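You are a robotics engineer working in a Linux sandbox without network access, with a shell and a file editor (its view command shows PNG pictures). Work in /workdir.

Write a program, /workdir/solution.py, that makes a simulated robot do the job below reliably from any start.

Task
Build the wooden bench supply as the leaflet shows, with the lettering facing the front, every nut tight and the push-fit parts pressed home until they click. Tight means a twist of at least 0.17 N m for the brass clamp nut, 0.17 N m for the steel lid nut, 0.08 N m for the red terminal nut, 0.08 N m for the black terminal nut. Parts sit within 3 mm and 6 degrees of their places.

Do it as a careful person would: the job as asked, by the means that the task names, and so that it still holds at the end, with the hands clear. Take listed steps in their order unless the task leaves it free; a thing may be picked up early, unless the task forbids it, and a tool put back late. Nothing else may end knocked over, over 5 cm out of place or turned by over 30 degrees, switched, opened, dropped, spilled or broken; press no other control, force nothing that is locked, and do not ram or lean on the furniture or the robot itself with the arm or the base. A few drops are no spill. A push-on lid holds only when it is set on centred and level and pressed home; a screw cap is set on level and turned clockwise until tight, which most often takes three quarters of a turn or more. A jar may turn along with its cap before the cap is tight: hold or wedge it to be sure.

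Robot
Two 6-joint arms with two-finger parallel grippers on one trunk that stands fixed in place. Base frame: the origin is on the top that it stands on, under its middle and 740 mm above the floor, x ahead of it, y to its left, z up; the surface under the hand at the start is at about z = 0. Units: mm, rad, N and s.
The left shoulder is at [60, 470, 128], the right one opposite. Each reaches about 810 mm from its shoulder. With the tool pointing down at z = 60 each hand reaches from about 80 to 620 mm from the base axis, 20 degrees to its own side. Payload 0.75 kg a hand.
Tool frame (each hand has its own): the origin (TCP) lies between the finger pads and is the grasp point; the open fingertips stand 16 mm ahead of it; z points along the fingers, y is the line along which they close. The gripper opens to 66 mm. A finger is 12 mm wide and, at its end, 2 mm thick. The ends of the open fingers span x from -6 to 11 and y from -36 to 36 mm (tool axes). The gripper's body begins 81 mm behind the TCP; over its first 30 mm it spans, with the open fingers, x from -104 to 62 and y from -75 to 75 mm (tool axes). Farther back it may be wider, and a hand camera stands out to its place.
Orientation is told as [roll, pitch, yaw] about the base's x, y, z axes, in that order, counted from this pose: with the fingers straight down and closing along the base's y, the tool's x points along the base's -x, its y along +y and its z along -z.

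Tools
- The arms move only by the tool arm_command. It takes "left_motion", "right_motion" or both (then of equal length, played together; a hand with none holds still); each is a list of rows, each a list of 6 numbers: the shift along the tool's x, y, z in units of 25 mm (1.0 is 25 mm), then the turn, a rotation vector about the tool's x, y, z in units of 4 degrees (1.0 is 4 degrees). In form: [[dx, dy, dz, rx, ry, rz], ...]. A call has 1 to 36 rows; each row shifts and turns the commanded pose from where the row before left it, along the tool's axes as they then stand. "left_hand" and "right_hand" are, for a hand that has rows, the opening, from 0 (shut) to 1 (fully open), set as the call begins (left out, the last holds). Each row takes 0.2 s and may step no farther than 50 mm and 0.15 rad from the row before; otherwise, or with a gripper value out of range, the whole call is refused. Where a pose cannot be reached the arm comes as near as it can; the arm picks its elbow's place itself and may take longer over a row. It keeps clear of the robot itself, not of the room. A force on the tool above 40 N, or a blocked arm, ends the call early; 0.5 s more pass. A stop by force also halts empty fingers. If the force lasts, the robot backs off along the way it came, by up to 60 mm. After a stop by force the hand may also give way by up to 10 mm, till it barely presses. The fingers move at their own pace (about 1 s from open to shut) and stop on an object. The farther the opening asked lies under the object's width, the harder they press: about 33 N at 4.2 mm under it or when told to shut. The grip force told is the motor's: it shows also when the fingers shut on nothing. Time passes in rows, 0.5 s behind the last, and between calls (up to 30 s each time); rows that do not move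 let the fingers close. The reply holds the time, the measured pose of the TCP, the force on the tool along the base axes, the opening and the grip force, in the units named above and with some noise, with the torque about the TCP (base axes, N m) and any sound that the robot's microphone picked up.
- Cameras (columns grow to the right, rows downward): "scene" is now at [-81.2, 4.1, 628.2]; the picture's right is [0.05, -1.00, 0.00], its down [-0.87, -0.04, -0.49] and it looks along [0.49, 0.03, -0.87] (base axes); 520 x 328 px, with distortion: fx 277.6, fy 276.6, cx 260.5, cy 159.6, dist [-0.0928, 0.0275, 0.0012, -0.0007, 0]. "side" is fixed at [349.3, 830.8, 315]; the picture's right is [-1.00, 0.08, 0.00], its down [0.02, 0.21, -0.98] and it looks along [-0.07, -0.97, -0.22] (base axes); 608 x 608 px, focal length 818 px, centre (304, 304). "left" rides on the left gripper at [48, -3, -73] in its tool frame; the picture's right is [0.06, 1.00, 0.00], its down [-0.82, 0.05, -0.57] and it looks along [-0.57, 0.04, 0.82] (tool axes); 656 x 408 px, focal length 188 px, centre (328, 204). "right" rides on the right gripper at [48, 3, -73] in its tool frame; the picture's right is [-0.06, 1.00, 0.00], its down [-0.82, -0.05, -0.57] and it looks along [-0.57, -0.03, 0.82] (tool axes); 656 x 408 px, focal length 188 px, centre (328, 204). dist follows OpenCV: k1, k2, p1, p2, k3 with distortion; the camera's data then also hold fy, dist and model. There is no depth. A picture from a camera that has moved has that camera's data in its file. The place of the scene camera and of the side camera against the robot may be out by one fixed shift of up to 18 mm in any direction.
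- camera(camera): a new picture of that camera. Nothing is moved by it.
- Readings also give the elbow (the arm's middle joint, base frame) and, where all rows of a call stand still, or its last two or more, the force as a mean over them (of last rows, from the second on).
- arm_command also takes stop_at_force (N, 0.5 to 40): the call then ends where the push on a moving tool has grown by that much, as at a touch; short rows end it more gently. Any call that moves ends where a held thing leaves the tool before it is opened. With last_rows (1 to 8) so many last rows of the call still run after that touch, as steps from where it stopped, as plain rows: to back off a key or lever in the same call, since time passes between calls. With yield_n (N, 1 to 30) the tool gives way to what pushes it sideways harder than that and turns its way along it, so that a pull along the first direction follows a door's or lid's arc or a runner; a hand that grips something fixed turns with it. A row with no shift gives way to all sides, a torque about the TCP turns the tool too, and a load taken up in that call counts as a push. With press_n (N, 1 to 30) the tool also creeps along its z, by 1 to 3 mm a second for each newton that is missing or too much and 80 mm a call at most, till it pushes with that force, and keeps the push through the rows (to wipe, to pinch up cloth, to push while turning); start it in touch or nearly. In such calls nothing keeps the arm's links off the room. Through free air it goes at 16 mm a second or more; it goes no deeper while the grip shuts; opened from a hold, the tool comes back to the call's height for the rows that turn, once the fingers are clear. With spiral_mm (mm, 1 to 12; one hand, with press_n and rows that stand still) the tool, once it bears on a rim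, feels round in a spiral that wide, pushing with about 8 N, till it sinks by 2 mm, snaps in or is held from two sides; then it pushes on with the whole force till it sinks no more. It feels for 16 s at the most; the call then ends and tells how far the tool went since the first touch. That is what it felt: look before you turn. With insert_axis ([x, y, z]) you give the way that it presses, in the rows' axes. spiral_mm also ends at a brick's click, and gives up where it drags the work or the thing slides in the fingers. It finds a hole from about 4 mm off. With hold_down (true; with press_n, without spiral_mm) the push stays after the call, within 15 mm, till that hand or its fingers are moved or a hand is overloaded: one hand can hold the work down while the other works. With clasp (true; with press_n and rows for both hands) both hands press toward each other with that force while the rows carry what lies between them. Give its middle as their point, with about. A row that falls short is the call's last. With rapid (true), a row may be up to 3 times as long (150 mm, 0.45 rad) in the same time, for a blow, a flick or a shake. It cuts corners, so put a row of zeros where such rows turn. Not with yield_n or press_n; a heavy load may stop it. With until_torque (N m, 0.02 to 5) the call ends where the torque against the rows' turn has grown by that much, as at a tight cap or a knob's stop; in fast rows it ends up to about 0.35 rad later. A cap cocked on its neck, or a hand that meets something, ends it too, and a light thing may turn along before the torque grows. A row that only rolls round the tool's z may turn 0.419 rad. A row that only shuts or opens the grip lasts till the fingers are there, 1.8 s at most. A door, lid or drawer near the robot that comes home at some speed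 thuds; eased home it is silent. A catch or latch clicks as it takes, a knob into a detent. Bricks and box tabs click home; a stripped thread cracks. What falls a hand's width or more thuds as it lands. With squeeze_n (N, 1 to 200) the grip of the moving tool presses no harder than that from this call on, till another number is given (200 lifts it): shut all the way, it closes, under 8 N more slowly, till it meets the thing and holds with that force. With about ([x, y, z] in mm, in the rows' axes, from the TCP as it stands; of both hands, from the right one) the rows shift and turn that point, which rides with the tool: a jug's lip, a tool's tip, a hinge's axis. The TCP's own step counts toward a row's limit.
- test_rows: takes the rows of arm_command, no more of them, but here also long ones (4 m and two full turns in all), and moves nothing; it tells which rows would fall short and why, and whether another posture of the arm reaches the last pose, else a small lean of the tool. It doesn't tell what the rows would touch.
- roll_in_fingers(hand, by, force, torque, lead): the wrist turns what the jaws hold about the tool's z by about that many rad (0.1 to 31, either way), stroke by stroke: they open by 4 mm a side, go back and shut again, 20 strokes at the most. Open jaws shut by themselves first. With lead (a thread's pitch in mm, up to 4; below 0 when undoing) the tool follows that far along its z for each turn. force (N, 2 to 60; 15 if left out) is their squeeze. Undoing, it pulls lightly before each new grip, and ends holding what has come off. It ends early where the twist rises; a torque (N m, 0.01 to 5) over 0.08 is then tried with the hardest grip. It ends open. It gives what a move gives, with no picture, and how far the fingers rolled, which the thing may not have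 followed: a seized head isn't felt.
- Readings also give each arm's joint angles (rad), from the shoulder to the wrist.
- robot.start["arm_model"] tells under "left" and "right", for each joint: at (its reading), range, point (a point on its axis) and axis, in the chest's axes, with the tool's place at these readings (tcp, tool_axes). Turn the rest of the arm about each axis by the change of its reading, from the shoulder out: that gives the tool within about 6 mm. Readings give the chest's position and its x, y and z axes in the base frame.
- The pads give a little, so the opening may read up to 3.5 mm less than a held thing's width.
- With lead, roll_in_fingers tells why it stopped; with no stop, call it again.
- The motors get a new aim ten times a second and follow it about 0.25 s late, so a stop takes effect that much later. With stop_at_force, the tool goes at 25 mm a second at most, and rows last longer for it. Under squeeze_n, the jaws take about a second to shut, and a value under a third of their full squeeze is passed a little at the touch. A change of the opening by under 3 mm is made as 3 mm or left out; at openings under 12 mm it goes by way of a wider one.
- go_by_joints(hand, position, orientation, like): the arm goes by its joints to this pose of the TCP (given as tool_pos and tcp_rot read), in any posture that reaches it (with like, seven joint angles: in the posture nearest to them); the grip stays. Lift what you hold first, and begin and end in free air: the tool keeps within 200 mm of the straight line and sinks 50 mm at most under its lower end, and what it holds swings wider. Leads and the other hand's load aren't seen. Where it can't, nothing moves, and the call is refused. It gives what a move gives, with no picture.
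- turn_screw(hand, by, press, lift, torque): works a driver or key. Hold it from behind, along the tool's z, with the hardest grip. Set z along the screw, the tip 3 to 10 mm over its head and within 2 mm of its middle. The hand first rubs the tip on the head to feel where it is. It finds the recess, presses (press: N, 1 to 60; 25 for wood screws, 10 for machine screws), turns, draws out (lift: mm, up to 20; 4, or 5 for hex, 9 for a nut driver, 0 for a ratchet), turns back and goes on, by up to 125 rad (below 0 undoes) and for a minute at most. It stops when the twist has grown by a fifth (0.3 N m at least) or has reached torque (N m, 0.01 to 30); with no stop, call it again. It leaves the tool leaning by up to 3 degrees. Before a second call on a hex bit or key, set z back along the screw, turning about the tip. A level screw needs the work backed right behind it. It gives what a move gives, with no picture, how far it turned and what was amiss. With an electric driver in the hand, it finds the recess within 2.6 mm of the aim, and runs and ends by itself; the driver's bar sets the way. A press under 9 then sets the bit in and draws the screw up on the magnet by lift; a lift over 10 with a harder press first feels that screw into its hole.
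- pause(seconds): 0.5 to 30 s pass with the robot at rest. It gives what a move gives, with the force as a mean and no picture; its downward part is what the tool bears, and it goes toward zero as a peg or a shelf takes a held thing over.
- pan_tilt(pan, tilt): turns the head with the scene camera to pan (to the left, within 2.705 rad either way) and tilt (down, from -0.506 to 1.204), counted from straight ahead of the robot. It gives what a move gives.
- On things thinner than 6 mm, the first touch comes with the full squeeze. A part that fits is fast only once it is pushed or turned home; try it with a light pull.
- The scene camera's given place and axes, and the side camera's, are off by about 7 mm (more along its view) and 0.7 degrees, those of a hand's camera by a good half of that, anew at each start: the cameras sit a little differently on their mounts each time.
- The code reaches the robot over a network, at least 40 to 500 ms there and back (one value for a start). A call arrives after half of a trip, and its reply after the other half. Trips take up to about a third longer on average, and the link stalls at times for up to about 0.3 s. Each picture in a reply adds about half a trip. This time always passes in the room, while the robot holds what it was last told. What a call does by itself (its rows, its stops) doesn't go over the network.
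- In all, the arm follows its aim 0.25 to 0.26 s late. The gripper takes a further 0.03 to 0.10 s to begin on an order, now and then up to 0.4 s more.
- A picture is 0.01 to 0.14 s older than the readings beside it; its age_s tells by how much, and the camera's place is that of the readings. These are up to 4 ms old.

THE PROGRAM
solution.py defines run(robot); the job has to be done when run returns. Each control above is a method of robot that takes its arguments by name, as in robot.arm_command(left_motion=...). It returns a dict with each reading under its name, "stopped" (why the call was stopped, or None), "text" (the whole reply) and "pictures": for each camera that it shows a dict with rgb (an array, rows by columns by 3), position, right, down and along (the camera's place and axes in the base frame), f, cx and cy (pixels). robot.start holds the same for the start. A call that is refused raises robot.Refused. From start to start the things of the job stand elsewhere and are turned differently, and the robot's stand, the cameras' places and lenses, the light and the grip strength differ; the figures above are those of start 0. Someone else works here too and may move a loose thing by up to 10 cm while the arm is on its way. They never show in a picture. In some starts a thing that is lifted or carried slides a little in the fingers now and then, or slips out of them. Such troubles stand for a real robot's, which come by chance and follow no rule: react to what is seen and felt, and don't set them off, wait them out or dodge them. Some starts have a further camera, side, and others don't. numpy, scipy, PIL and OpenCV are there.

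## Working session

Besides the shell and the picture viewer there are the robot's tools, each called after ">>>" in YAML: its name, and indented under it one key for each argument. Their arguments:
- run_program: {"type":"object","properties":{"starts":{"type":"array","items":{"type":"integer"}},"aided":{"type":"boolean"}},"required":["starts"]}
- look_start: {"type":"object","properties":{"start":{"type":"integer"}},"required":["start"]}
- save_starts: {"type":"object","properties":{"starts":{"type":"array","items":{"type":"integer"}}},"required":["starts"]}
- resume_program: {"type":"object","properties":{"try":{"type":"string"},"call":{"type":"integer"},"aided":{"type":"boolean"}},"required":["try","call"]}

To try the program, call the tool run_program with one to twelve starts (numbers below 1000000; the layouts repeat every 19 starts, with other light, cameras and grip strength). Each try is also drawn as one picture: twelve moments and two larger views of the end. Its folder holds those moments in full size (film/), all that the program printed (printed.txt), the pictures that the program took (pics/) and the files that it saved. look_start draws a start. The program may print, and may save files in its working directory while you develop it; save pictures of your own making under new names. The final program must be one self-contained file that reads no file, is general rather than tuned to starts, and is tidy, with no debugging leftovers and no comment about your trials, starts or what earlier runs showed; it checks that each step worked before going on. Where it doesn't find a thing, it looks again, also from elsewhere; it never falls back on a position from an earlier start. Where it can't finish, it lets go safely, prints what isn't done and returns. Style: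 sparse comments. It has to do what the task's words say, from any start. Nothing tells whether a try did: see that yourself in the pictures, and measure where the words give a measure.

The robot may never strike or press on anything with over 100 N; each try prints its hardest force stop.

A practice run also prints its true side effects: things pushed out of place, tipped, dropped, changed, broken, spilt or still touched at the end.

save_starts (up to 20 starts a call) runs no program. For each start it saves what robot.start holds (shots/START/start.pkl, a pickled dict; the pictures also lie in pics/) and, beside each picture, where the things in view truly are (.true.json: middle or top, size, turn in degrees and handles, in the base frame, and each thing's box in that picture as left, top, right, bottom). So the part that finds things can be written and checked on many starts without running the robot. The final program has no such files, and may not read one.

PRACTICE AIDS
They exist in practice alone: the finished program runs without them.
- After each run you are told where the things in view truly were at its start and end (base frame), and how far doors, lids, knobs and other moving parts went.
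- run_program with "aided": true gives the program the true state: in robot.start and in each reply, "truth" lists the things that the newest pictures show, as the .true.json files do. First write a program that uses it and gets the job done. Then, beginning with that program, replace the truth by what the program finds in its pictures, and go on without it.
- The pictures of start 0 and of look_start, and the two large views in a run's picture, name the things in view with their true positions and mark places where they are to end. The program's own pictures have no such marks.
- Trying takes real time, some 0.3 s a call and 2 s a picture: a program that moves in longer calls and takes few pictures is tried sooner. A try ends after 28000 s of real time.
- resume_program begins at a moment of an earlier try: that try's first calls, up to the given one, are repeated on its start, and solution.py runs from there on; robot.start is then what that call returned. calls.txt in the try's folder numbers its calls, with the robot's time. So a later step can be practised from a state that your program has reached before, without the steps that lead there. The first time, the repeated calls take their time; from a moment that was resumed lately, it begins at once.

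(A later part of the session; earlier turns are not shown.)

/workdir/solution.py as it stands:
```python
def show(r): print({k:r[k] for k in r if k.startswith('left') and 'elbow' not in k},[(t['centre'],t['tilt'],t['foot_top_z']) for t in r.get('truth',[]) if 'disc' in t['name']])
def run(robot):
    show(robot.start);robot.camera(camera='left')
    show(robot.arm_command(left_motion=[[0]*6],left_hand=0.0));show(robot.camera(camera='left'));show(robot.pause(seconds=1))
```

View /workdir/v/a.png

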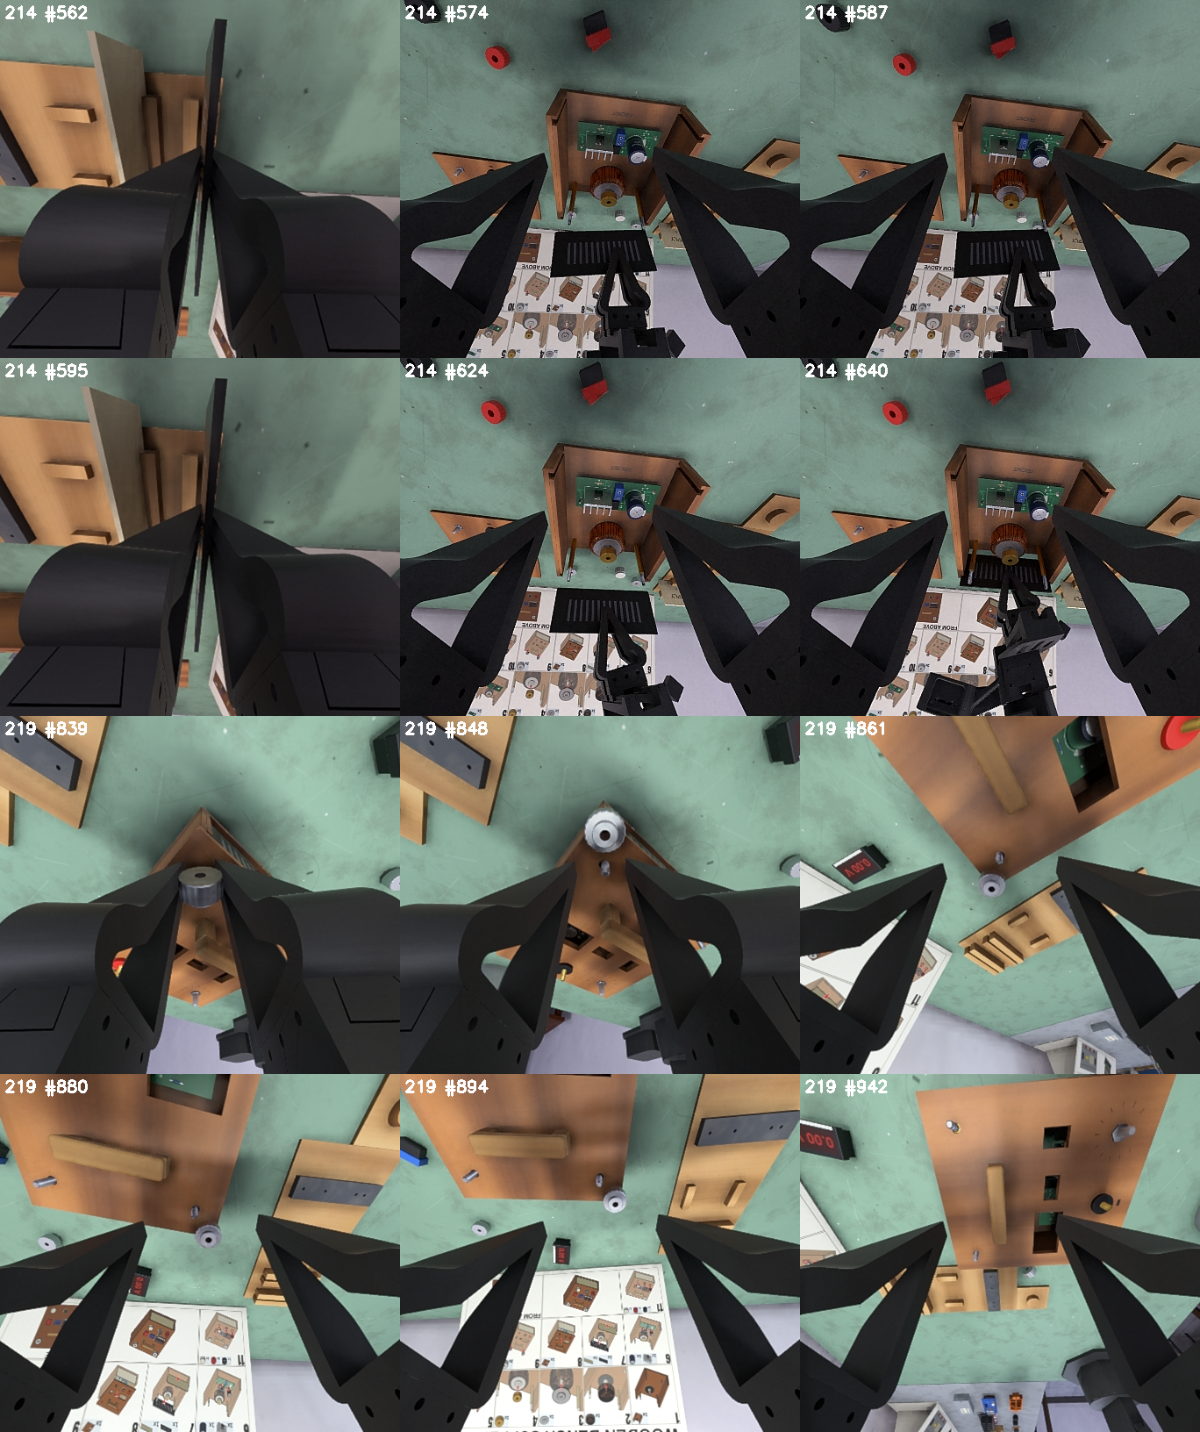

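```bash
cd /workdir && ls src && cat build.py && cat ed.py && grep -n "def kit" -A70 src/*.py | head -150
```

```text
a_base.py
b_kin.py
c_shape.py
d_view.py
e_models.py
f_find.py
g_arm.py
h_calib.py
i_kit.py
j_world.py
j_zfind.py
k_plan.py
l_hands.py
m_seat.py
n_job.py
import glob,sys
def source(upto='z'):
    return '\n\n'.join(open(f).read() for f in sorted(glob.glob('/workdir/src/*.py')) if f.split('/')[-1][0]<=upto)
if __name__=='__main__':
    open('/workdir/solution.py','w').write('\n\n'.join([source()]+[open(f).read() for f in sys.argv[1:]]))
def sub(path, old, new, count=1):
    path='/workdir/src/'+[f for f in __import__('os').listdir('/workdir/src') if f.startswith(path)][0]
    s=open(path).read(); assert old in s,(path,old); open(path,'w').write(s.replace(old,new,count))
def between(path, a, b, new):
    path='/workdir/src/'+[f for f in __import__('os').listdir('/workdir/src') if f.startswith(path)][0]
    s=open(path).read(); i=s.index(a); j=len(s) if b is None else s.index(b,i+1); open(path,'w').write(s[:i]+new+s[j:])
src/i_kit.py:124:def kit():
src/i_kit.py-125-    """The case and its parts, in the leaflet's order."""
src/i_kit.py-126-    case = Thing('case', case_solids(), [((70.5 * k, y, 62), [X], 9) for y in (0, -30, 25) for k in SIDES])
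src/i_kit.py-127-    board = Part('board', board_solids(), case, (0, -36, 22.6), 'set', 6, 3, [((0, -11, 8), [X], 9.6), ((0, -11, 10), [Y], 15.4)])
src/i_kit.py-128-    lid = Part('lid', lid_solids(), case, (0, 0, 78), 'set', 20, 5, [((x, 34.5, 22.5), [Y], 11.5) for x in (0, -10, 10)])
src/i_kit.py-129-    parts = [
src/i_kit.py-130-        round_part('transformer', transformer_solids(), case, (0, 42, 13), 'set', 44, 5, 20, rests=(UPRIGHT, ON_SIDE)),
src/i_kit.py-131-        round_part('disc', disc_solids(), case, (0, 42, 43), 'set', 14, 4, 3, 5.2, drop=3.5,
src/i_kit.py-132-                   spare=[((0, 0, 7.2), ROUND, 19)], racked=shift(-28, -209, 16)),
src/i_kit.py-133-        round_part('brass nut', nut_solids(11.65, 4.3, 16, BRASS), case, (0, 42, 47), 'screw', 10, 2, 10.5, torque=0.17, drop=6.5),
src/i_kit.py-134-        board,
src/i_kit.py-135-        Part('heat sink', sink_solids(), board, (24, 0, 0), 'push', 5, 3, [((0, 2, 23), [X], 32)],
src/i_kit.py-136-             low=[((0, 1, 6), [X], 32)], spare=[((0, 3, 15), [Z], 30)], rests=[spin(X, 103), spin(X, -90)]),
src/i_kit.py-137-        Part('capacitor', capacitor_solids(), board, (-22, 0, 0), 'push', 5, 3, [((0, 0, 23), ROUND, 22)],
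src/i_kit.py-138-             low=[((0, 0, 6), ROUND, 22)], spare=[((0, 0, 13), [Z], 33.5)], rests=[ON_SIDE], rolls=True),
src/i_kit.py-139-        panel('back panel', BLACK, case, 79, 45, turns=(0, 180)),
src/i_kit.py-140-        panel('front panel', CREAM, case, -79, 0),
src/i_kit.py-141-        lid,
src/i_kit.py-142-        *(round_part('lid nut', nut_solids(10.68, 4, 15, STEEL), lid, (54 * k, 62, 0), 'screw', 14.3, 4, 10,
src/i_kit.py-143-                     torque=0.17, drop=3) for k in SIDES),
src/i_kit.py-144-        Part('outlet', outlet_solids(), lid, (8, -12, 0), 'push', 12, 4,
src/i_kit.py-145-             [((0, 0, 6), [Y], 16), ((0, 0, 6), [X], 23.6)], (0, 180), spare=[((0, 3, -2), [Z], 20)],
src/i_kit.py-146-             rests=[spin(X, 79), UPRIGHT, UPSIDE_DOWN]),
src/i_kit.py-147-        Part('voltmeter', voltmeter_solids(), lid, (-35.65, -12, 0), 'push', 14, 4, [((0, 0, 6), [Y], 29.8), ((0, 0, 6), [X], 48.6)],
src/i_kit.py-148-             rests=[UPRIGHT, spin(X, 82), spin(X, -82), UPSIDE_DOWN]),
src/i_kit.py-149-        Part('switch', switch_solids(), lid, (43.85, -12, 0), 'push', 12, 4, [((0, 0, 6), [Y], 22), ((0, 0, 6), [X], 16)],
src/i_kit.py-150-             spare=[((3, 0, -1), [Z], 22)], rests=[spin(Y, -82), UPRIGHT, spin(Y, 82)]),
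src/i_kit.py-151-        *(round_part(name, nut_solids(8.1, 4.5, 18.2, colour), lid, (x, -58, 4.1), 'screw', 11, 3, 14, torque=0.08, drop=5)
src/i_kit.py-152-          for name, colour, x in (('red nut', RED, -48), ('black nut', BLACK, -8))),
src/i_kit.py-153-        round_part('knob', knob_solids(), lid, (44, -58, 2), 'push', 11.5, 2.5, 11)]
src/i_kit.py-154-    return case, parts
```

```bash
cd /workdir && grep -n "def fetch" -A95 src/*.py | cut -d- -f3- | head -170
```

```text
src/l_hands.py:156:    def fetch(self, part, arm, grip, leeway):
        """Lifts a loose part; tells whether it lay as it should for this grip, within some leeway in the grip's cost."""
        cost = self.planner.pick_cost(part, grip)
        if not self.measure(part, self.approach(arm, part, grip)):
            part.phantoms.append(part.pose)
            part.lose()
            return False
        if self.planner.pick_cost(part, grip) > cost + leeway or reach_cost(arm.hand, part.pose @ grip.pose) == np.inf:
            return False
        self.pick(arm, part, grip)
        arm.lift(25 + part.engaged * (part.entry - part.height), 5.0)
        part.slid = self.check_hold(arm, arm.look()).score < 0.2 and part.way == 'screw'
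        if part.slid:
            raise Trouble(f'the {part.name} does not lie squarely in the fingers')
        return True

    def pick(self, arm, part, grip):
        part.last_seen, T = part.pose, part.pose @ grip.pose
        tips = apply(T, (0, 0, 16.5))[2]
        arm.grip(grip.opening)
        arm.line(raised(T, max(part.top - tips + 5, 9)), 6.0)
        arm.line(raised(T, 8), 4.0)
        arm.close_in(T, within=0.6, tries=7)
        if not 1.2 < tips < part.top - 2:
            arm.dip(1.5, 1.5)
        if norm(gap6(arm.pose, T)[:3]) > 6:
            self.planner.failed += [T, T]
            raise Trouble(f'the hand did not get to the {part.name}')
        self.clasp(arm, part, grip)

    def clasp(self, arm, part, grip):
        """Shuts the fingers, which centre the part between them."""
        gap = arm.grip(0)
        if not max(grip.width - 4.5, 0.5) < gap < grip.width + 2.5:
            self.planner.failed.append(part.pose @ grip.pose)
            arm.grip(grip.opening)
            raise Trouble(f'the {part.name} did not come between the fingers')
        arm.held, arm.width, arm.hold, arm.clarity = part, grip.width, grip, 0.0
        part.attach(arm)
        point = apply(part.local, grip.point)
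        squared = frame(point * (1, 0, 1), lean(part.local[:3, :3] @ grip.pose[:3, 1], Y))
        part.local = squared @ shift(*-point) @ part.local

    def check_hold(self, arm, view, pushed=False):
        """Refines how a part lies in the fingers, where it may have slid; a panel seen edge on does not show that."""
        part, T, edge_on = arm.held, view.tool @ arm.held.local, arm.held.thin and view.arm is arm
        tilt = 1.0 if part.way == 'screw' else 2.5
        spreads = ((0.05, 0.25, 0.05), (0.6, 0.05, 0.6)) if edge_on else ((1.5, 0.25, 1.0 + pushed), (0.6, tilt, 0.6))
        prior = belief(*spreads, view.tool, apply(view.tool, (0, 0, 12)) - T[:3, 3])
        others = self.world.near(T[:3, 3], part.shape.radius + 80)
        fit, still = (Fit(part.shape, [view], T, prior * k, others) for k in (1, 400))
        slides = [view.tool @ shift(x, 0, 12 + z) @ spin(Y, turn) @ shift(z=-12) @ part.local for x, z, turn in SLIDES if not edge_on]

        def merit(f):
            return f.score * min(f.count / max(still.count, 1), 1) - 0.003 * norm(gap6(T, f.pose)[3:]) / DEG

        slid = max([fit, *(Fit(part.shape, [view], guess, prior, others) for guess in slides)], key=merit)
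        trust = 1 if merit(fit) > 1.15 * still.score + 0.03 else min(fit.score / 0.45, 1) ** 2
        if merit(slid) > 1.15 * max(merit(fit), still.score) + 0.03:
            fit, trust = slid, 1
        part.local = nudge(part.local, trust * gap6(part.local, inv(view.tool) @ fit.pose))
        if part.name == 'capacitor':
            if ends_swapped([view], view.tool @ part.local) and not part.slid:
                part.local, part.slid = part.local @ shift(z=30) @ UPSIDE_DOWN, True
                raise Trouble('the capacitor is held the wrong way up')
            part.local = part.local @ spin(Z, stripe_turn(view, view.tool @ part.local))
        view.hide([(fingers(view.gap), view.tool), (part.shape, view.tool @ part.local)])
        arm.clarity = max(arm.clarity, fit.score * (view.arm is arm))
        return fit

    def release(self, arm, parent=None, spare=9):
        part = arm.held
        arm.relax()
        part.attach(parent)
        arm.held = None
        arm.grip(arm.width + spare)

    def put_down(self, arm, Q):
        part = arm.held
        with self.trying(Q @ inv(part.local)):
            self.check_hold(arm, self.look_down(arm, Q @ inv(part.local), 30))
            T = Q @ inv(part.local)
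            arm.line(raised(T, 10), 4.0)
            arm.close_in(T, apply(part.local, part.shape.middle), 2.0, 1.5, 3)
            arm.dip(5, 2)
            if arm.pose[2, 3] > T[2, 3] + 8:
                raise Trouble(f'the {part.name} did not get down to the table')
        self.release(arm)
        part.pose = part.nearest_rest(part.pose) if part.rests else Q
        arm.lift(30)

    def stow(self, arm):
        plan = self.planner.resting(arm)
        if not plan:
            raise Trouble(f'no place was found for the {arm.held.name}')
        self.park(self.other(arm))
```

```bash
cd /workdir && sed -n 1,123p src/i_kit.py && grep -n "def disc_solids" -A12 src/e_models.py && sed -n 95,156p src/l_hands.py
```

```text
# ---------------------------------------------------------------- the parts and their places

ROUND = [rot(Z * a * DEG) @ Y for a in range(0, 180, 15)]
ANY_TURN = range(0, 360, 15)
FACES = [UPSIDE_DOWN, *(spin(axis, 86 * k) for axis in (X, Y) for k in SIDES)]


class Thing:
    """A shape with a pose that rides on a parent: another thing, an arm, or none for the table.

    rests: the ways in which it is laid down, the usual one first; falls: other ways in which it may come to lie;
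    racked: where the rack may hold it.
    A pinch is (point, closing axes, width).
    """

    def __init__(self, name, solids, pinches=(), rests=(UPRIGHT,), racked=None, rolls=False):
        self.name, self.shape = name, Shape(solids, matt=name == 'transformer')
        self.pinches, self.rests, self.racked, self.rolls = pinches, [self.grounded(T) for T in rests], racked, rolls
        self.falls = [self.grounded(T) for T in FACES
                      if self.shape.radius < 30 and all(tilt_of(T[2, :3], rest[2, :3]) > 45 for rest in rests)
                      and not (rolls and abs(T[2, 2]) < 0.7)]
        self.parent, self.local, self.last_seen, self.phantoms, self.snags = None, None, None, [], []
        self.way, self.turns, self.done, self.thin = 'set', (0,), False, False

    @property
    def pose(self):
        return self.local if self.parent is None else self.parent.pose @ self.local

    @pose.setter
    def pose(self, T):
        self.local = T if self.parent is None else inv(self.parent.pose) @ T

    @property
    def middle(self):
        return apply(self.pose, self.shape.middle)

    @property
    def top(self):
        return apply(self.pose, self.shape.corners)[:, 2].max()

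    def grounded(self, T):
        """The pose of like tilt in which the thing lies on the table, over the origin."""
        return shift(*-apply(T, self.shape.middle)[:2], -apply(T, self.shape.corners)[:, 2].min()) @ T

    def nearest_rest(self, T):
        """The pose on the table that is most like T."""
        ups = [rest[2, :3] for rest in self.rests + self.falls] + [T[2, :3] * (1, 1, 0)] * int(self.rolls and abs(T[2, 2]) < 0.7)
        R = lean(T[:3, :3] @ min(ups, key=lambda up: tilt_of(up, T[2, :3])), Z) @ T[:3, :3]
        return shift(*apply(T, self.shape.middle)[:2]) @ self.grounded(frame(R=R))

    def looks_round(self, T):
        return self.turns is ANY_TURN and abs(T[2, 2]) > 0.9

    def attach(self, parent, local=None):
        self.local = (self.pose if parent is None else inv(parent.pose) @ self.pose) if local is None else local
        self.parent = parent

    def lose(self):
        self.last_seen = self.pose
        self.parent, self.local = None, None


class Part(Thing):
    """A part with its seat on a host.

    way: how it is fixed; entry: how far above the seat it first meets the host; lead: how much deeper it is surely in;
    turns: the turns that fit; drop: how far above the seat it slides on by itself or meets its thread;
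    low: pinches that leave its top free for the other hand; spare: pinches that only serve to carry it.
    """

    def __init__(self, name, solids, host, seat, way, entry, lead, pinches, turns=(0,), low=(), spare=(),
                 torque=0.0, drop=0.0, **more):
        super().__init__(name, solids, pinches, **more)
        self.host, self.seat, self.way, self.entry, self.lead = host, shift(*seat), way, entry, lead
        self.turns, self.turn, self.low, self.spare, self.torque, self.drop = turns, 0, low, spare, torque, drop
        self.thin, self.proof = pinches[0][2] < 4, max(1.2 * torque, 0.15)
        self.inside = max(entry - 0.8 * lead, drop + 1.5)
        self.fast, self.slid, self.twists, self.shuffles = False, False, [], 0

    @property
    def seated(self):
        return self.host.pose @ self.seat @ spin(Z, self.turn)

    @property
    def height(self):
        return (inv(self.seated) @ self.pose)[2, 3]

    @property
    def lift(self):
        """How far its most raised corner is above its place."""
        return (apply(inv(self.seated) @ self.pose, self.shape.corners) - self.shape.corners)[:, 2].max()

    def misfit(self, T):
        """How far a pose is beside the seat, above it, and turned from it in degrees."""
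        D = inv(self.seated) @ T
        turned = 0 if self.turns is ANY_TURN else min(abs(wrap(heading(D[:3, 0]) + self.turn - a)) for a in self.turns)
        return norm(D[:2, 3]), D[2, 3], max(tilt_of(D[:3, 2]), turned)

    @property
    def engaged(self):
        """Whether the part is in the mouth of its seat or deeper; the board may hang on one of its pins."""
        aside, high, turned = self.misfit(self.pose)
        high -= 40 * abs(self.pose[2, 0]) * (self.name == 'board' and high > 4)
        return aside < (4 if high > self.entry - 15 else 7) and -5 < high < self.inside + self.lead / 2 and turned < 12

    @property
    def entered(self):
        """Whether it is so deep that it stays when let go."""
        return self.fast or self.engaged and self.height < self.inside and self.lift < self.inside + max(0.4 * self.lead, 0.8)


def round_part(name, solids, host, seat, way, entry, lead, *heights, rests=(UPRIGHT, ON_SIDE, UPSIDE_DOWN), **more):
    width = 2 * max(norm(s.low[:, :2], axis=1).mean() for s in solids) - 0.2
    pinches = [((0, 0, height), ROUND, width) for height in heights]
    return Part(name, solids, host, seat, way, entry, lead, pinches, ANY_TURN, rests=rests, rolls=True, **more)


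def panel(name, colour, case, y, slot, **more):
    return Part(name, [box(-69.5, 69.5, -1.5, 1.5, 0, 60, colour)], case, (0, y, 12), 'set', 60, 5,
                [((x, 0, 30), [Y], 3) for x in (0, -20, 20)], low=[((x, 0, 48), [Y], 3) for x in (-45, 45)],
                drop=16, rests=(), racked=shift(0, slot, 6), **more)


136:def disc_solids():
137-    return [rod(0, 0, 21.6, 0, 2.2, STEEL, n=28), rod(0, 0, 9.6, 2.2, 4, STEEL, weight=0.5), decal(circle(0, 0, 3.1, 12), 4, HOLE)]
138-
139-
140-def rack_solids():
141-    s = [box(-57.3, 57.3, -179, 60, 0, 6, PINE), box(-57, 2, -238, -179, 0, 6, PINE), box(-47.7, 47.7, -146.6, -122.7, 6, 16, FOAM),
142-         rod(-28, -209, 10, 6, 16, PINE, weight=0)]
143-    for k in SIDES:
144-        s += [box(27 * k, 36 * k, -76.6, -43, 6, 18, PINE)] + [box(-42.5, 42.5, y + 1.7 * k, y + 9 * k, 6, 22, PINE) for y in (0, 45)]
145-    return s
146-
147-
148-def stand_solids():
                self.go(arm, eye)
                views.append(arm.look())
        return views

    def look_down(self, arm, T, rise):
        self.go(arm, within_reach(arm.hand, raised(T, rise)))
        return arm.look()

    def fit(self, thing, views, prior, anchor, guess=None, spans=(8, 4, 2)):
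        others = self.world.near(apply(anchor, thing.shape.middle), thing.shape.radius + 80, thing)
        return Fit(thing.shape, views, anchor if guess is None else guess, prior, others, spans, anchor)

    def measure(self, part, views):
        """Refines the poses of a loose part and its neighbours; tells whether it is still there."""
        finder = Finder(self.world, views)
        for neighbour in self.world.loose(part, 35.0):
            score, T = finder.judge(neighbour, neighbour.pose)
            if score > FOUND:
                neighbour.pose = T
        score, T = finder.polish(part, *finder.judge(part, part.pose))
        if score > 0.8 * FOUND:
            part.pose = T
        return score > 0.8 * FOUND

    def track(self, host, views, mm=3.0, search=True):
        """Moves the case, with all that is on it, to where the views show it, and above all one of its members."""
        case, work = self.world.case, self.world.work()
        others = self.world.near(case.middle, 200, case, *self.world.members[0])
        level = shift(*case.pose[:2, 3]) @ spin(Z, heading(case.pose[:3, 0]))
        fit = Fit(work, views, case.pose, belief((mm, mm, 1.5), (0.5, 0.5, mm / 1.5)), others, (6, 3, 2), level, 3.5)
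        pivot = shift(*views[-1].tool[:3, 3])
        for reach, turn in ((7, 7), (16, 14), (28, 22)):
            if fit.score > 0.3 or not search:
                break
            guesses = [shift(*rot(Z * k * np.pi / 3) @ X * reach) @ level for k in range(6)]
            guesses += [pivot @ spin(Z, turn * k) @ inv(pivot) @ level for k in SIDES]
            prior = belief((20, 20, 1.5), (0.5, 0.5, 15))
            fit = max(fit, *(Fit(work, views, g, prior, others, (16, 10, 6, 3, 2), spacing=4) for g in guesses), key=lambda f: f.score)
        if fit.score > 0.2 and fit.count > 60:
            case.pose = fit.pose
        elif search:
            self.find_case()
            raise Trouble('the case was not seen where it had been')
        if host is not case:
            case.pose = self.fit(host, views, belief(0.8, 0.4), host.pose, spans=(3, 2)).pose @ inv(host.local)
        return fit

    def clear_height(self, arm, part, T):
        """How far above a working pose the open hand is clear of everything."""
        top, obstacles = part.top - apply(T, (0, 0, 16.5))[2], self.world.placed()
        return next((h for h in top + np.arange(20, 80, 10) if self.world.room(arm, raised(T, h), obstacles) > 7), top + 80)

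    def approach(self, arm, part, grip):
        """Brings the open hand over a grip and returns the views on the way."""
        self.park(self.other(arm))
        arm.grip(66)
        T = part.pose @ grip.pose
        rise = self.clear_height(arm, part, T)
        with self.trying(T):
            return self.look_beside(arm, T, rise) + [self.look_down(arm, T, rise)]

    def fetch(self, part, arm, grip, leeway):
```

```bash
cd /workdir && cat src/n_job.py; ls runs | tail -20; head -40 runs/044_start217/printed.txt
```

```text
# ---------------------------------------------------------------- the job

ATTEMPTS = 9


class Job(Assembly):
    def prepare(self):
        world = self.world
        world.case.pose, views = calibrate(self.link, self.arms, world.case.shape)
        world.case_start = world.case.pose
        views += self.survey(SURVEY)
        for arm in self.arms:
            own = [view for view in views if view.arm is arm]
            gains = white_balance(own)
            arm.gains = arm.gains * gains
            for view in own:
                view.balance(gains)
        ELBOW_OUT['right'] = max(ELBOW_OUT['right'], wall_distance(views) - 560)
        world.add_fixture('leaflet', leaflet_solids(Mosaic(views, 0)))
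        Finder(world, views).find_all()

    def resume(self, part):
        """Takes hold again of a part that was left in the mouth of its seat; returns the arm, if one can."""
        plan = self.planner.direct(part)[1]
        if plan:
            arm, grip = plan
            self.inspect(part, self.approach(arm, part, grip))
            self.pick(arm, part, grip)
            return arm
        if part.way == 'screw':
            raise Trouble(f'the {part.name} is out of reach on its stud')
        return None

    def fit_part(self, part, afresh):
        """Takes a part from wherever it is to its seat and fixes it there; afresh, it is first drawn out of that seat."""
        if part.local is None:
            self.find(part)
        wedged = part.thin and part.height < part.drop + 2
        resumed = part.engaged and not isinstance(part.parent, Arm) and (part.way == 'screw' or wedged or not afresh)
        if resumed:
            part.attach(part.host)
            part.turn = min(part.turns, key=lambda turn: abs(wrap(heading(part.local[:3, 0]) - turn)))
            if part.way == 'push' or wedged:
                return self.secure(part)
        if not any(arm.held for arm in self.arms):
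            self.slide_case()
        arm = resumed and self.resume(part)
        if not arm:
            arm = self.take(part)
            self.present(arm)
            self.engage(arm)
        if part.way == 'push':
            self.push(arm, part, lambda: part.height, 24)
            if not part.fast:
                self.observe(arm)
        else:
            self.lower(arm)
        if not (part.entered or part.engaged and part.way == 'screw'):
            raise Trouble(f'the {part.name} stood beside its place')
        if part.way == 'screw':
            if tilt_of(arm.pose[:3, 2], -Z) > 8 and not resumed:
                self.let_go(arm)
                return self.fit_part(part, False)
            return self.screw(arm, part)
        self.park(self.other(arm))
        self.let_go(arm)
        if not (part.fast or part.way == 'set' and not part.thin and self.seen_home(arm, part, 1.8, 2.4)):
            self.secure(part)

    def back_off(self):
        """Leaves in its seat whatever has got there, and lifts the hands clear."""
        for arm in self.arms:
            with contextlib.suppress(Trouble):
                if arm.held is self.world.case:
                    self.release(arm)
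                elif arm.held and (arm.held.entered or arm.held.engaged and arm.held.way == 'screw'):
                    self.let_go(arm)
                elif not arm.parked:
                    arm.relax()
                    if not arm.held:
                        arm.grip(arm.gap + 8)
                    arm.lift(np.clip(200 - arm.pose[2, 3], 0, 45))

    def install(self, part):
        """Fits a part, and tries again from whatever state a mishap leaves."""
        for attempt in range(ATTEMPTS):
            try:
                if (attempt % 3 == 2 or part.slid) and isinstance(part.parent, Arm):
                    self.stow(part.parent)
                    if part.slid:
                        part.lose()
                part.slid = False
                self.fit_part(part, attempt % 3 == 0)
                break
            except Trouble as trouble:
                print(f'While fitting the {part.name}: {trouble}.')
                self.back_off()
            if part.fast:
                break
        else:
            raise Trouble(f'the {part.name} could not be fitted')
        part.attach(part.host, part.seat @ spin(Z, part.turn))
        part.done, self.link.awaited = True, None

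    def finish(self):
        """Lays down what the hands still hold and takes them clear."""
        self.back_off()
        for arm in self.arms:
            with contextlib.suppress(Trouble):
                if arm.held:
                    self.stow(arm)
            with contextlib.suppress(Trouble):
                if arm.held:
                    self.release(arm)
                    arm.lift(40)
                self.park(arm)
        left = [part.name for part in self.world.parts if not part.done]
        print('Not done: ' + ', '.join(left) + '.' if left else 'The bench supply is built.')


def run(robot):
    job = Job(robot)
    try:
        job.prepare()
        for part in job.world.parts:
            job.install(part)
    except Trouble as trouble:
        print(f'Stopped: {trouble}.')
    finally:
        job.finish()
043_start201
043_start204
043_start206
043_start207
044_start209
044_start211
044_start212
044_start213
044_start214
044_start215
044_start216
044_start217
044_start218
044_start219
044_start220
044_start221
045_start209
045_start214
045_start217
046_start217
While fitting the disc: the disc did not come between the fingers.
While fitting the disc: the disc did not come between the fingers.
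While fitting the disc: the disc did not come between the fingers.
While fitting the disc: the disc did not come between the fingers.
While fitting the disc: the disc did not come between the fingers.
While fitting the disc: the disc did not come between the fingers.
While fitting the disc: the disc did not come between the fingers.
While fitting the disc: the disc did not come between the fingers.
While fitting the disc: the disc did not come between the fingers.
Stopped: the disc could not be fitted.
Not done: disc, brass nut, board, heat sink, capacitor, back panel, front panel, lid, lid nut, lid nut, outlet, voltmeter, switch, red nut, black nut, knob.
```

```bash
cd /workdir && grep -n "class Grip" -A45 src/k_plan.py && grep -n "def grips" -A40 src/k_plan.py; grep -n "drop" src/*.py | grep -v i_kit
```

```text
7:class Grip:
8-    """A way to hold a part: the tool's pose in the part's frame, the width held, and a cost."""
9-
10-    def __init__(self, point, axis, approach, width, cost, pad):
11-        R = np.c_[np.cross(axis, approach), axis, approach]
12-        self.point, self.width, self.cost = point, width, cost
13-        self.pose = frame(point - R @ (pad, 0, 12), R)
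14-        self.opening = min(width + SPARE, 66)
15-
16-
17-def grips(part, pinches, down=-Z, leans=LEANS, pad=2.0):
18-    """Grips that come from the direction down, in the part's frame, leaning about their closing axis."""
19-    found = []
20-    for rank, (point, axes, width) in enumerate(pinches):
21-        for axis in (sign * a for a in axes for sign in SIDES if abs(a @ down) < 0.35):
22-            straight = unit(down - (down @ axis) * axis)
23-            found += [Grip(np.array(point, float), axis, rot(axis * a * DEG) @ straight, width,
24-                           0.7 * rank + 0.1 * abs(a) + 3 * abs(axis @ down), pad) for a in leans]
25-    return found
26-
27-
28-def turning_grips(part, P, Q):
29-    """Grips that can lift a part from pose P and lay it down in pose Q."""
30-    far = tilt_of(P[2, :3], Q[2, :3]) > 45
31-    found = grips(part, [*part.pinches, *part.low, *part.spare], -unit(P[2, :3] + Q[2, :3]), LEANS[:5] if far else LEANS)
32-    return [g for g in found if max(abs(T[2, :3] @ g.pose[:3, 1]) for T in (P, Q)) < 0.3]
33-
34-
35-@functools.lru_cache(None)
36-def seat_grips(part):
37-    return grips(part, part.pinches, leans=(0,), pad=0.0) if part.way == 'screw' else grips(part, part.pinches, leans=LEANS[:-2])
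38-
39-
40-def press_grips(part):
41-    """Poses of the nearly shut fingertips just over the top of a part, toward its higher end unless it is a push fit."""
42-    (_, y, _), axes, width = part.pinches[0]
43-    slope = (inv(part.seated) @ part.pose)[2] / DEG
44-    y = {'lid': y, 'board': 11 * np.clip(slope[1] / 2, -1, 1)}.get(part.name, 0)
45-    end = 0.6 * part.shape.corners[:, 0].max()
46-    places = [0] if part.way == 'push' else [end * np.clip(slope[0], -1, 1), np.copysign(end, slope[0])]
47-    tops = [100 - part.shape.cast(np.array([x + 1e-3, y + 1e-3, 100.0]), -Z[None])[0][0] for x in places]
48-    axes = axes if part.way == 'push' else [X, Y][:1 + (width > 6)]
49-    return grips(part, [((x, y, top + 8), axes, 5) for x, top in zip(places, tops)], leans=LEANS[:7], pad=3.8)
50-
51-
52-def reach_cost(hand, T, rise=25, roll=0.0, stretched=STRETCHED):
17:def grips(part, pinches, down=-Z, leans=LEANS, pad=2.0):
18-    """Grips that come from the direction down, in the part's frame, leaning about their closing axis."""
19-    found = []
20-    for rank, (point, axes, width) in enumerate(pinches):
21-        for axis in (sign * a for a in axes for sign in SIDES if abs(a @ down) < 0.35):
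22-            straight = unit(down - (down @ axis) * axis)
23-            found += [Grip(np.array(point, float), axis, rot(axis * a * DEG) @ straight, width,
24-                           0.7 * rank + 0.1 * abs(a) + 3 * abs(axis @ down), pad) for a in leans]
25-    return found
26-
27-
28-def turning_grips(part, P, Q):
29-    """Grips that can lift a part from pose P and lay it down in pose Q."""
30-    far = tilt_of(P[2, :3], Q[2, :3]) > 45
31-    found = grips(part, [*part.pinches, *part.low, *part.spare], -unit(P[2, :3] + Q[2, :3]), LEANS[:5] if far else LEANS)
32-    return [g for g in found if max(abs(T[2, :3] @ g.pose[:3, 1]) for T in (P, Q)) < 0.3]
33-
34-
35-@functools.lru_cache(None)
36-def seat_grips(part):
37-    return grips(part, part.pinches, leans=(0,), pad=0.0) if part.way == 'screw' else grips(part, part.pinches, leans=LEANS[:-2])
38-
39-
40-def press_grips(part):
41-    """Poses of the nearly shut fingertips just over the top of a part, toward its higher end unless it is a push fit."""
42-    (_, y, _), axes, width = part.pinches[0]
43-    slope = (inv(part.seated) @ part.pose)[2] / DEG
44-    y = {'lid': y, 'board': 11 * np.clip(slope[1] / 2, -1, 1)}.get(part.name, 0)
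45-    end = 0.6 * part.shape.corners[:, 0].max()
46-    places = [0] if part.way == 'push' else [end * np.clip(slope[0], -1, 1), np.copysign(end, slope[0])]
47-    tops = [100 - part.shape.cast(np.array([x + 1e-3, y + 1e-3, 100.0]), -Z[None])[0][0] for x in places]
48-    axes = axes if part.way == 'push' else [X, Y][:1 + (width > 6)]
49-    return grips(part, [((x, y, top + 8), axes, 5) for x, top in zip(places, tops)], leans=LEANS[:7], pad=3.8)
50-
51-
52-def reach_cost(hand, T, rise=25, roll=0.0, stretched=STRETCHED):
53-    """What it costs an arm to work at a pose and above it; infinite out of reach."""
54-    least = min(slack(hand, T, stretched), slack(hand, raised(T, rise), stretched))
55-    return np.inf if least < 0 else 10 * max(0.15 - least, 0) + 0.2 * abs(joints(hand, T)[5] - roll)
56-
57-
src/k_plan.py:111:        seats = {turn: raised(part.host.pose @ part.seat @ spin(Z, turn), part.drop) for turn in part.turns}
src/k_plan.py:113:        rise, limit = (part.entry + 9 - part.drop, OVERSTRETCHED) if far else (part.entry + 12, STRETCHED)
src/m_seat.py:98:            if before < part.drop + 1.0 or stalls == len(EFFORTS):
src/m_seat.py:100:            if before > part.drop + 7 and stalls < 2:
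src/m_seat.py:101:                arm.line(raised(self.seat_pose(arm), max(before - 8, part.drop + 4)), 3.0, free=False)
src/m_seat.py:104:                arm.dip(min(before - part.drop, 6), *EFFORTS[stalls])
src/m_seat.py:106:            if stalls == 3 and part.height > part.drop + 4:
src/m_seat.py:202:                if k > 2 and height > nut.drop - 0.8 and not nut.twists:
src/m_seat.py:239:        arm.dip(0.5 * free, free * (5 if height > nut.drop - 1.5 else 2), gap=0)
src/n_job.py:38:        wedged = part.thin and part.height < part.drop + 2
```

```bash
cd /workdir && cat src/m_seat.py | head -230
```

```text
# ---------------------------------------------------------------- seating and fixing parts

PROBES = [(0, 0), (0, 0), *circle(0, 0, 1.4, 6), (0, 0), *circle(0, 0, 2.6, 9)]
EFFORTS = [(2, 0), (4, 0), (5, 1.2), (8, 2), (11, 2)]
PITCH, STROKES = 1.0, 26


class Assembly(Hands):
    """Bringing a held part onto its seat and fixing it there."""

    def observe(self, arm):
        part, view = arm.held, arm.look()
        part.slid = self.check_hold(arm, view, pushed=True).score < 0.25 * arm.clarity and not part.entered
        if part.slid:
            raise Trouble(f'the {part.name} has slid in the fingers')
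        self.track(part.host, [view], 1.5, search=False)
        if part.thin:
            self.watch(arm)

    def watch(self, arm):
        """Has the other hand see from the side how a panel hangs over the case."""
        part, case, watcher = arm.held, self.world.case, self.other(arm)
        if watcher.parked:
            post = self.planner.lookout(watcher, arm)
            if not post:
                return
            watcher.grip(66)
            with contextlib.suppress(Trouble):
                self.go(watcher, *post)
        view = watcher.look()
        view.hide([watcher.bulk[0], *arm.bulk])
        others = [*self.world.near(case.middle, 200, case, *self.world.members[0]), (part.shape, part.pose)]
        fit = Fit(self.world.work(), [view], case.pose, belief((3, 3, 2), (0.5, 0.5, 1)), others)
        if fit.score > 0.25:
            view.pose, view.tool = case.pose @ inv(fit.pose) @ view.pose, arm.pose
            self.check_hold(arm, view)

    @staticmethod
    def seat_pose(arm):
        """The tool's pose at which the held part sits on its seat."""
        return arm.held.seated @ inv(arm.held.local)

    def present(self, arm):
        """Brings the held part over its seat, with a first look at the work from a safe height."""
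        part = arm.held
        self.park(self.other(arm))
        part.turn, = self.planner.seating(arm, part, arm.hold)[1] or (part.turn,)
        rise, views = part.entry + 16, []
        safe = self.world.case.top - apply(part.seated, part.shape.corners)[:, 2].min()
        for height in (safe, rise) if safe > rise + 20 else (rise,):
            for view in self.look_beside(arm, self.seat_pose(arm), height):
                self.check_hold(arm, view)
                views.append(view)
            if views:
                self.track(self.world.case, views)
        views.append(self.look_down(arm, self.seat_pose(arm), rise))
        self.check_hold(arm, views[-1])
        self.track(part.host, views[-3 if part.name == 'lid' else -2:], search=len(views) == 1)
        if part.thin:
            self.watch(arm)

    def engage(self, arm):
        """Feels the held part into the mouth of its seat."""
        part = self.link.awaited = arm.held
        deep = part.entry - part.lead
        arm.line(raised(self.seat_pose(arm), part.entry + 9), 4.0)
        for k, probe in enumerate(PROBES):
            arm.close_in(shift(*probe, part.entry) @ self.seat_pose(arm), part.local[:3, 3], 3.0, 0.6, 7)
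            arm.dip(np.clip(part.height - max(deep, part.entry - 2.5), 1, 9), 2)
            for mm, newtons, wiggle in ((0.5, 2.5, 2.5), (2, 5, 0), (2, 6, 2))[:3 if k % 3 == 1 else 2]:
                if part.height > deep and not part.fast:
                    arm.dip(mm, newtons, wiggle)
            if part.height < max(part.entry - 1.5, part.inside + 1) or k % 3 == 0:
                self.observe(arm)
            if part.engaged and not part.entered and part.height < part.entry - 1.2:
                self.coax(arm)
            if part.entered:
                return
            arm.dip(-5)
        raise Trouble(f'the {part.name} would not go in')

    def coax(self, arm):
        """Helps on a part that is almost in; a panel with one end in its groove is eased toward that end."""
        part = arm.held
        if part.thin:
            rising = np.sign((inv(part.seated) @ part.pose)[2, 0]) * part.seated[:3, 0]
            arm.line(shift(*-3 * rising) @ arm.pose, free=False)
            arm.dip(1.5, 2, 2.5)
        else:
            arm.dip(2, 8, 1.5)
        self.observe(arm)

    def lower(self, arm):
        """Takes an engaged part down its guide, and eases it on where it sticks."""
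        part, stalls = arm.held, 0
        for _ in range(30):
            before = part.height
            if before < part.drop + 1.0 or stalls == len(EFFORTS):
                break
            if before > part.drop + 7 and stalls < 2:
                arm.line(raised(self.seat_pose(arm), max(before - 8, part.drop + 4)), 3.0, free=False)
                stalls = 1
            else:
                arm.dip(min(before - part.drop, 6), *EFFORTS[stalls])
            stalls = 0 if before - part.height > 4 else stalls + 1
            if stalls == 3 and part.height > part.drop + 4:
                self.observe(arm)
                T = raised(self.seat_pose(arm), part.height)
                if part.misfit(part.pose)[0] > 2:
                    arm.dip(-3)
                    arm.close_in(T, part.local[:3, 3], 1.0, 0.7, 5)
                else:
                    arm.line(raised(T, 1), 3.0, free=False)
        if part.thin or not part.entered:
            self.observe(arm)

    @staticmethod
    def push(arm, part, travel, most):
        """Pushes harder and harder, until the part clicks, the fingers slide or the force is at its limit."""
        for newtons, wiggle in ((5, 0), (10, 0), (13, 1), (18, 0), (23, 0), (27, 0), (31, 0), (36, 0), (42, 0), (50, 0)):
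            if part.fast or arm.get('ft_force')[2] > most or travel() < -2:
                break
            if not arm.dip(np.clip(travel(), 0, 2 if newtons > 5 else 8), newtons, wiggle):
                break

    def let_go(self, arm):
        part = arm.held
        self.release(arm, part.host)
        part.pose = raised(part.seated, 0 if part.fast else max(part.height, 0))
        arm.lift(max(part.top - arm.pose[2, 3] + 24, 30))

    def press(self, part, most):
        """Presses a part down with the fingertips; returns the arm that did it and how high it felt the part to be."""
        options = [(g.cost + reach_cost(arm.hand, part.pose @ g.pose), arm, g) for arm in self.arms for g in press_grips(part)]
        plan = cheapest(options, lambda arm, g: self.planner.crowding(part, part.pose, g, g.width))[1]
        if not plan:
            raise Trouble(f'the {part.name} cannot be pressed')
        arm, grip = plan
        self.inspect(part, self.approach(arm, part, grip))
        arm.grip(grip.width)
        arm.line(raised(part.pose @ grip.pose, 8), 6.0)
        arm.close_in(part.pose @ grip.pose, within=0.8, tries=4)
        bottom = (part.seated @ grip.pose)[2, 3] - 3.5
        self.push(arm, part, lambda: max(arm.pose[2, 3] - bottom, 0), most)
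        felt = arm.pose[2, 3] - bottom
        arm.relax()
        arm.lift(30)
        return arm, felt

    def inspect(self, part, views):
        """Sees how a part lies on its seat."""
        case, covers = self.world.case, part.name == 'lid'
        if covers:
            seen = self.fit(part, views, belief((6, 6, 3), 3), part.pose, spans=(12, 6, 3)).pose
            case.pose = shift(*seen[:2, 3], case.pose[2, 3]) @ spin(Z, heading(seen[:3, 0]))
        self.track(part.host, views, 2.0, search=not covers)
        prior = belief((1.5, 1.5, 3), (0.2 if part.thin else 2, 2, 0.1 if part.turns is ANY_TURN else 2), part.seated)
        guesses = [raised(part.seated, z) for z in {3, round(part.height), *range(0, int(part.entry), 6)}]
        if part.name == 'board':
            guesses += [part.seated @ shift(z=1 + 0.8 * abs(a)) @ spin(Y, a) for a in (4, -4, 8, -8)]
        fit = max((self.fit(part, views, prior, g, spans=(6, 3, 2)) for g in guesses), key=lambda f: f.score)
        part.pose = fit.pose
        if fit.score < 0.08 or not part.engaged:
            part.lose()
            raise Trouble(f'the {part.name} is not on its seat')
        return fit

    def seen_home(self, arm, part, mm, degrees):
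        arm.grip(66)
        self.inspect(part, [arm.look(), *self.look_beside(arm, arm.pose, 0)])
        _, high, turned = part.misfit(part.pose)
        return high < mm and turned < degrees

    def secure(self, part):
        """Presses a part that was let go until it clicks or, if it is no push fit, is felt or seen to be home."""
        self.link.awaited = part
        for most, mm in ((12 + 4 * part.thin, 2.0), (20 + 4 * part.thin, 2.6)) if part.way == 'set' else ((29, None), (35, None)):
            arm, felt = self.press(part, most)
            if part.fast or part.thin and abs(felt) < 2.2 or mm and self.seen_home(arm, part, mm, 4.5):
                return
        raise Trouble(f'the {part.name} did not go home')

    def nut_height(self, arm, nut):
        """Looks at a nut that stands free on its stud."""
        view = arm.look()
        self.track(nut.host, [view], 2.0)
        guesses = [nut.pose, *(raised(nut.seated, z) for z in np.arange(0, nut.entry + 2, 2))]
        fits = [self.fit(nut, [view], belief((0.4, 0.4, 2.5), 0.3), g, spans=(4, 2)) for g in guesses]
        nut.pose = max(fits, key=lambda f: f.score - 0.005 * abs(nut.misfit(f.pose)[1] - nut.height)).pose
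        height = nut.height
        nut.pose = raised(nut.seated, max(height, 0))
        return height

    def screw(self, arm, nut):
        """Runs an engaged nut down stroke by stroke, until it resists on its seat in several grips running."""
        height, grip = nut.height, arm.hold
        askew = gap6(inv(grip.pose), nut.local)
        centred = norm(askew[:2]) < 1.3 and tilt_of(nut.pose[:3, 2], -arm.pose[:3, 2]) < 4
        for k in range(STROKES):
            start, twist = arm.rolled, 0.0
            try:
                if k > 2 and height > nut.drop - 0.8 and not nut.twists:
                    arm.dip(0.5, 4, 1.5, gap=0)
                twist = centred and self.stroke(arm, nut, height)
            except Trouble:
                if arm.held or arm.rolled < start + 0.2:
                    raise
            finally:
                turned, drift = arm.rolled - start, nut.misfit(nut.pose)[0] if arm.held else np.inf
                height -= PITCH * turned / (2 * np.pi)
                nut.attach(nut.host, raised(nut.seat, max(height, 0)))
                arm.held = None
            resisted = twist or drift > 3.5 and 0.2 < turned < 1.2
            centred, nut.twists = True, [*nut.twists, twist] if resisted else []
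            arm.relax()
            if twist or drift > 2.5:
                arm.grip(grip.width + 8)
                if len(nut.twists) > 1 and max(nut.twists) > (nut.proof if len(nut.twists) < 4 else nut.torque) and height < 4:
                    return arm.lift(30)
            if drift > 2.5:
                self.centre(arm, nut, grip)
            arm.roll(-ROLL, gap=grip.width + 8)
            height = self.centre(arm, nut, grip)
            arm.held = nut
            nut.attach(arm)
        raise Trouble(f'the {nut.name} did not come tight')

    def centre(self, arm, nut, grip):
        """Brings the open fingers squarely around a nut on its stud; returns the nut's height."""
        height, T = self.nut_height(arm, nut), nut.pose @ grip.pose
```

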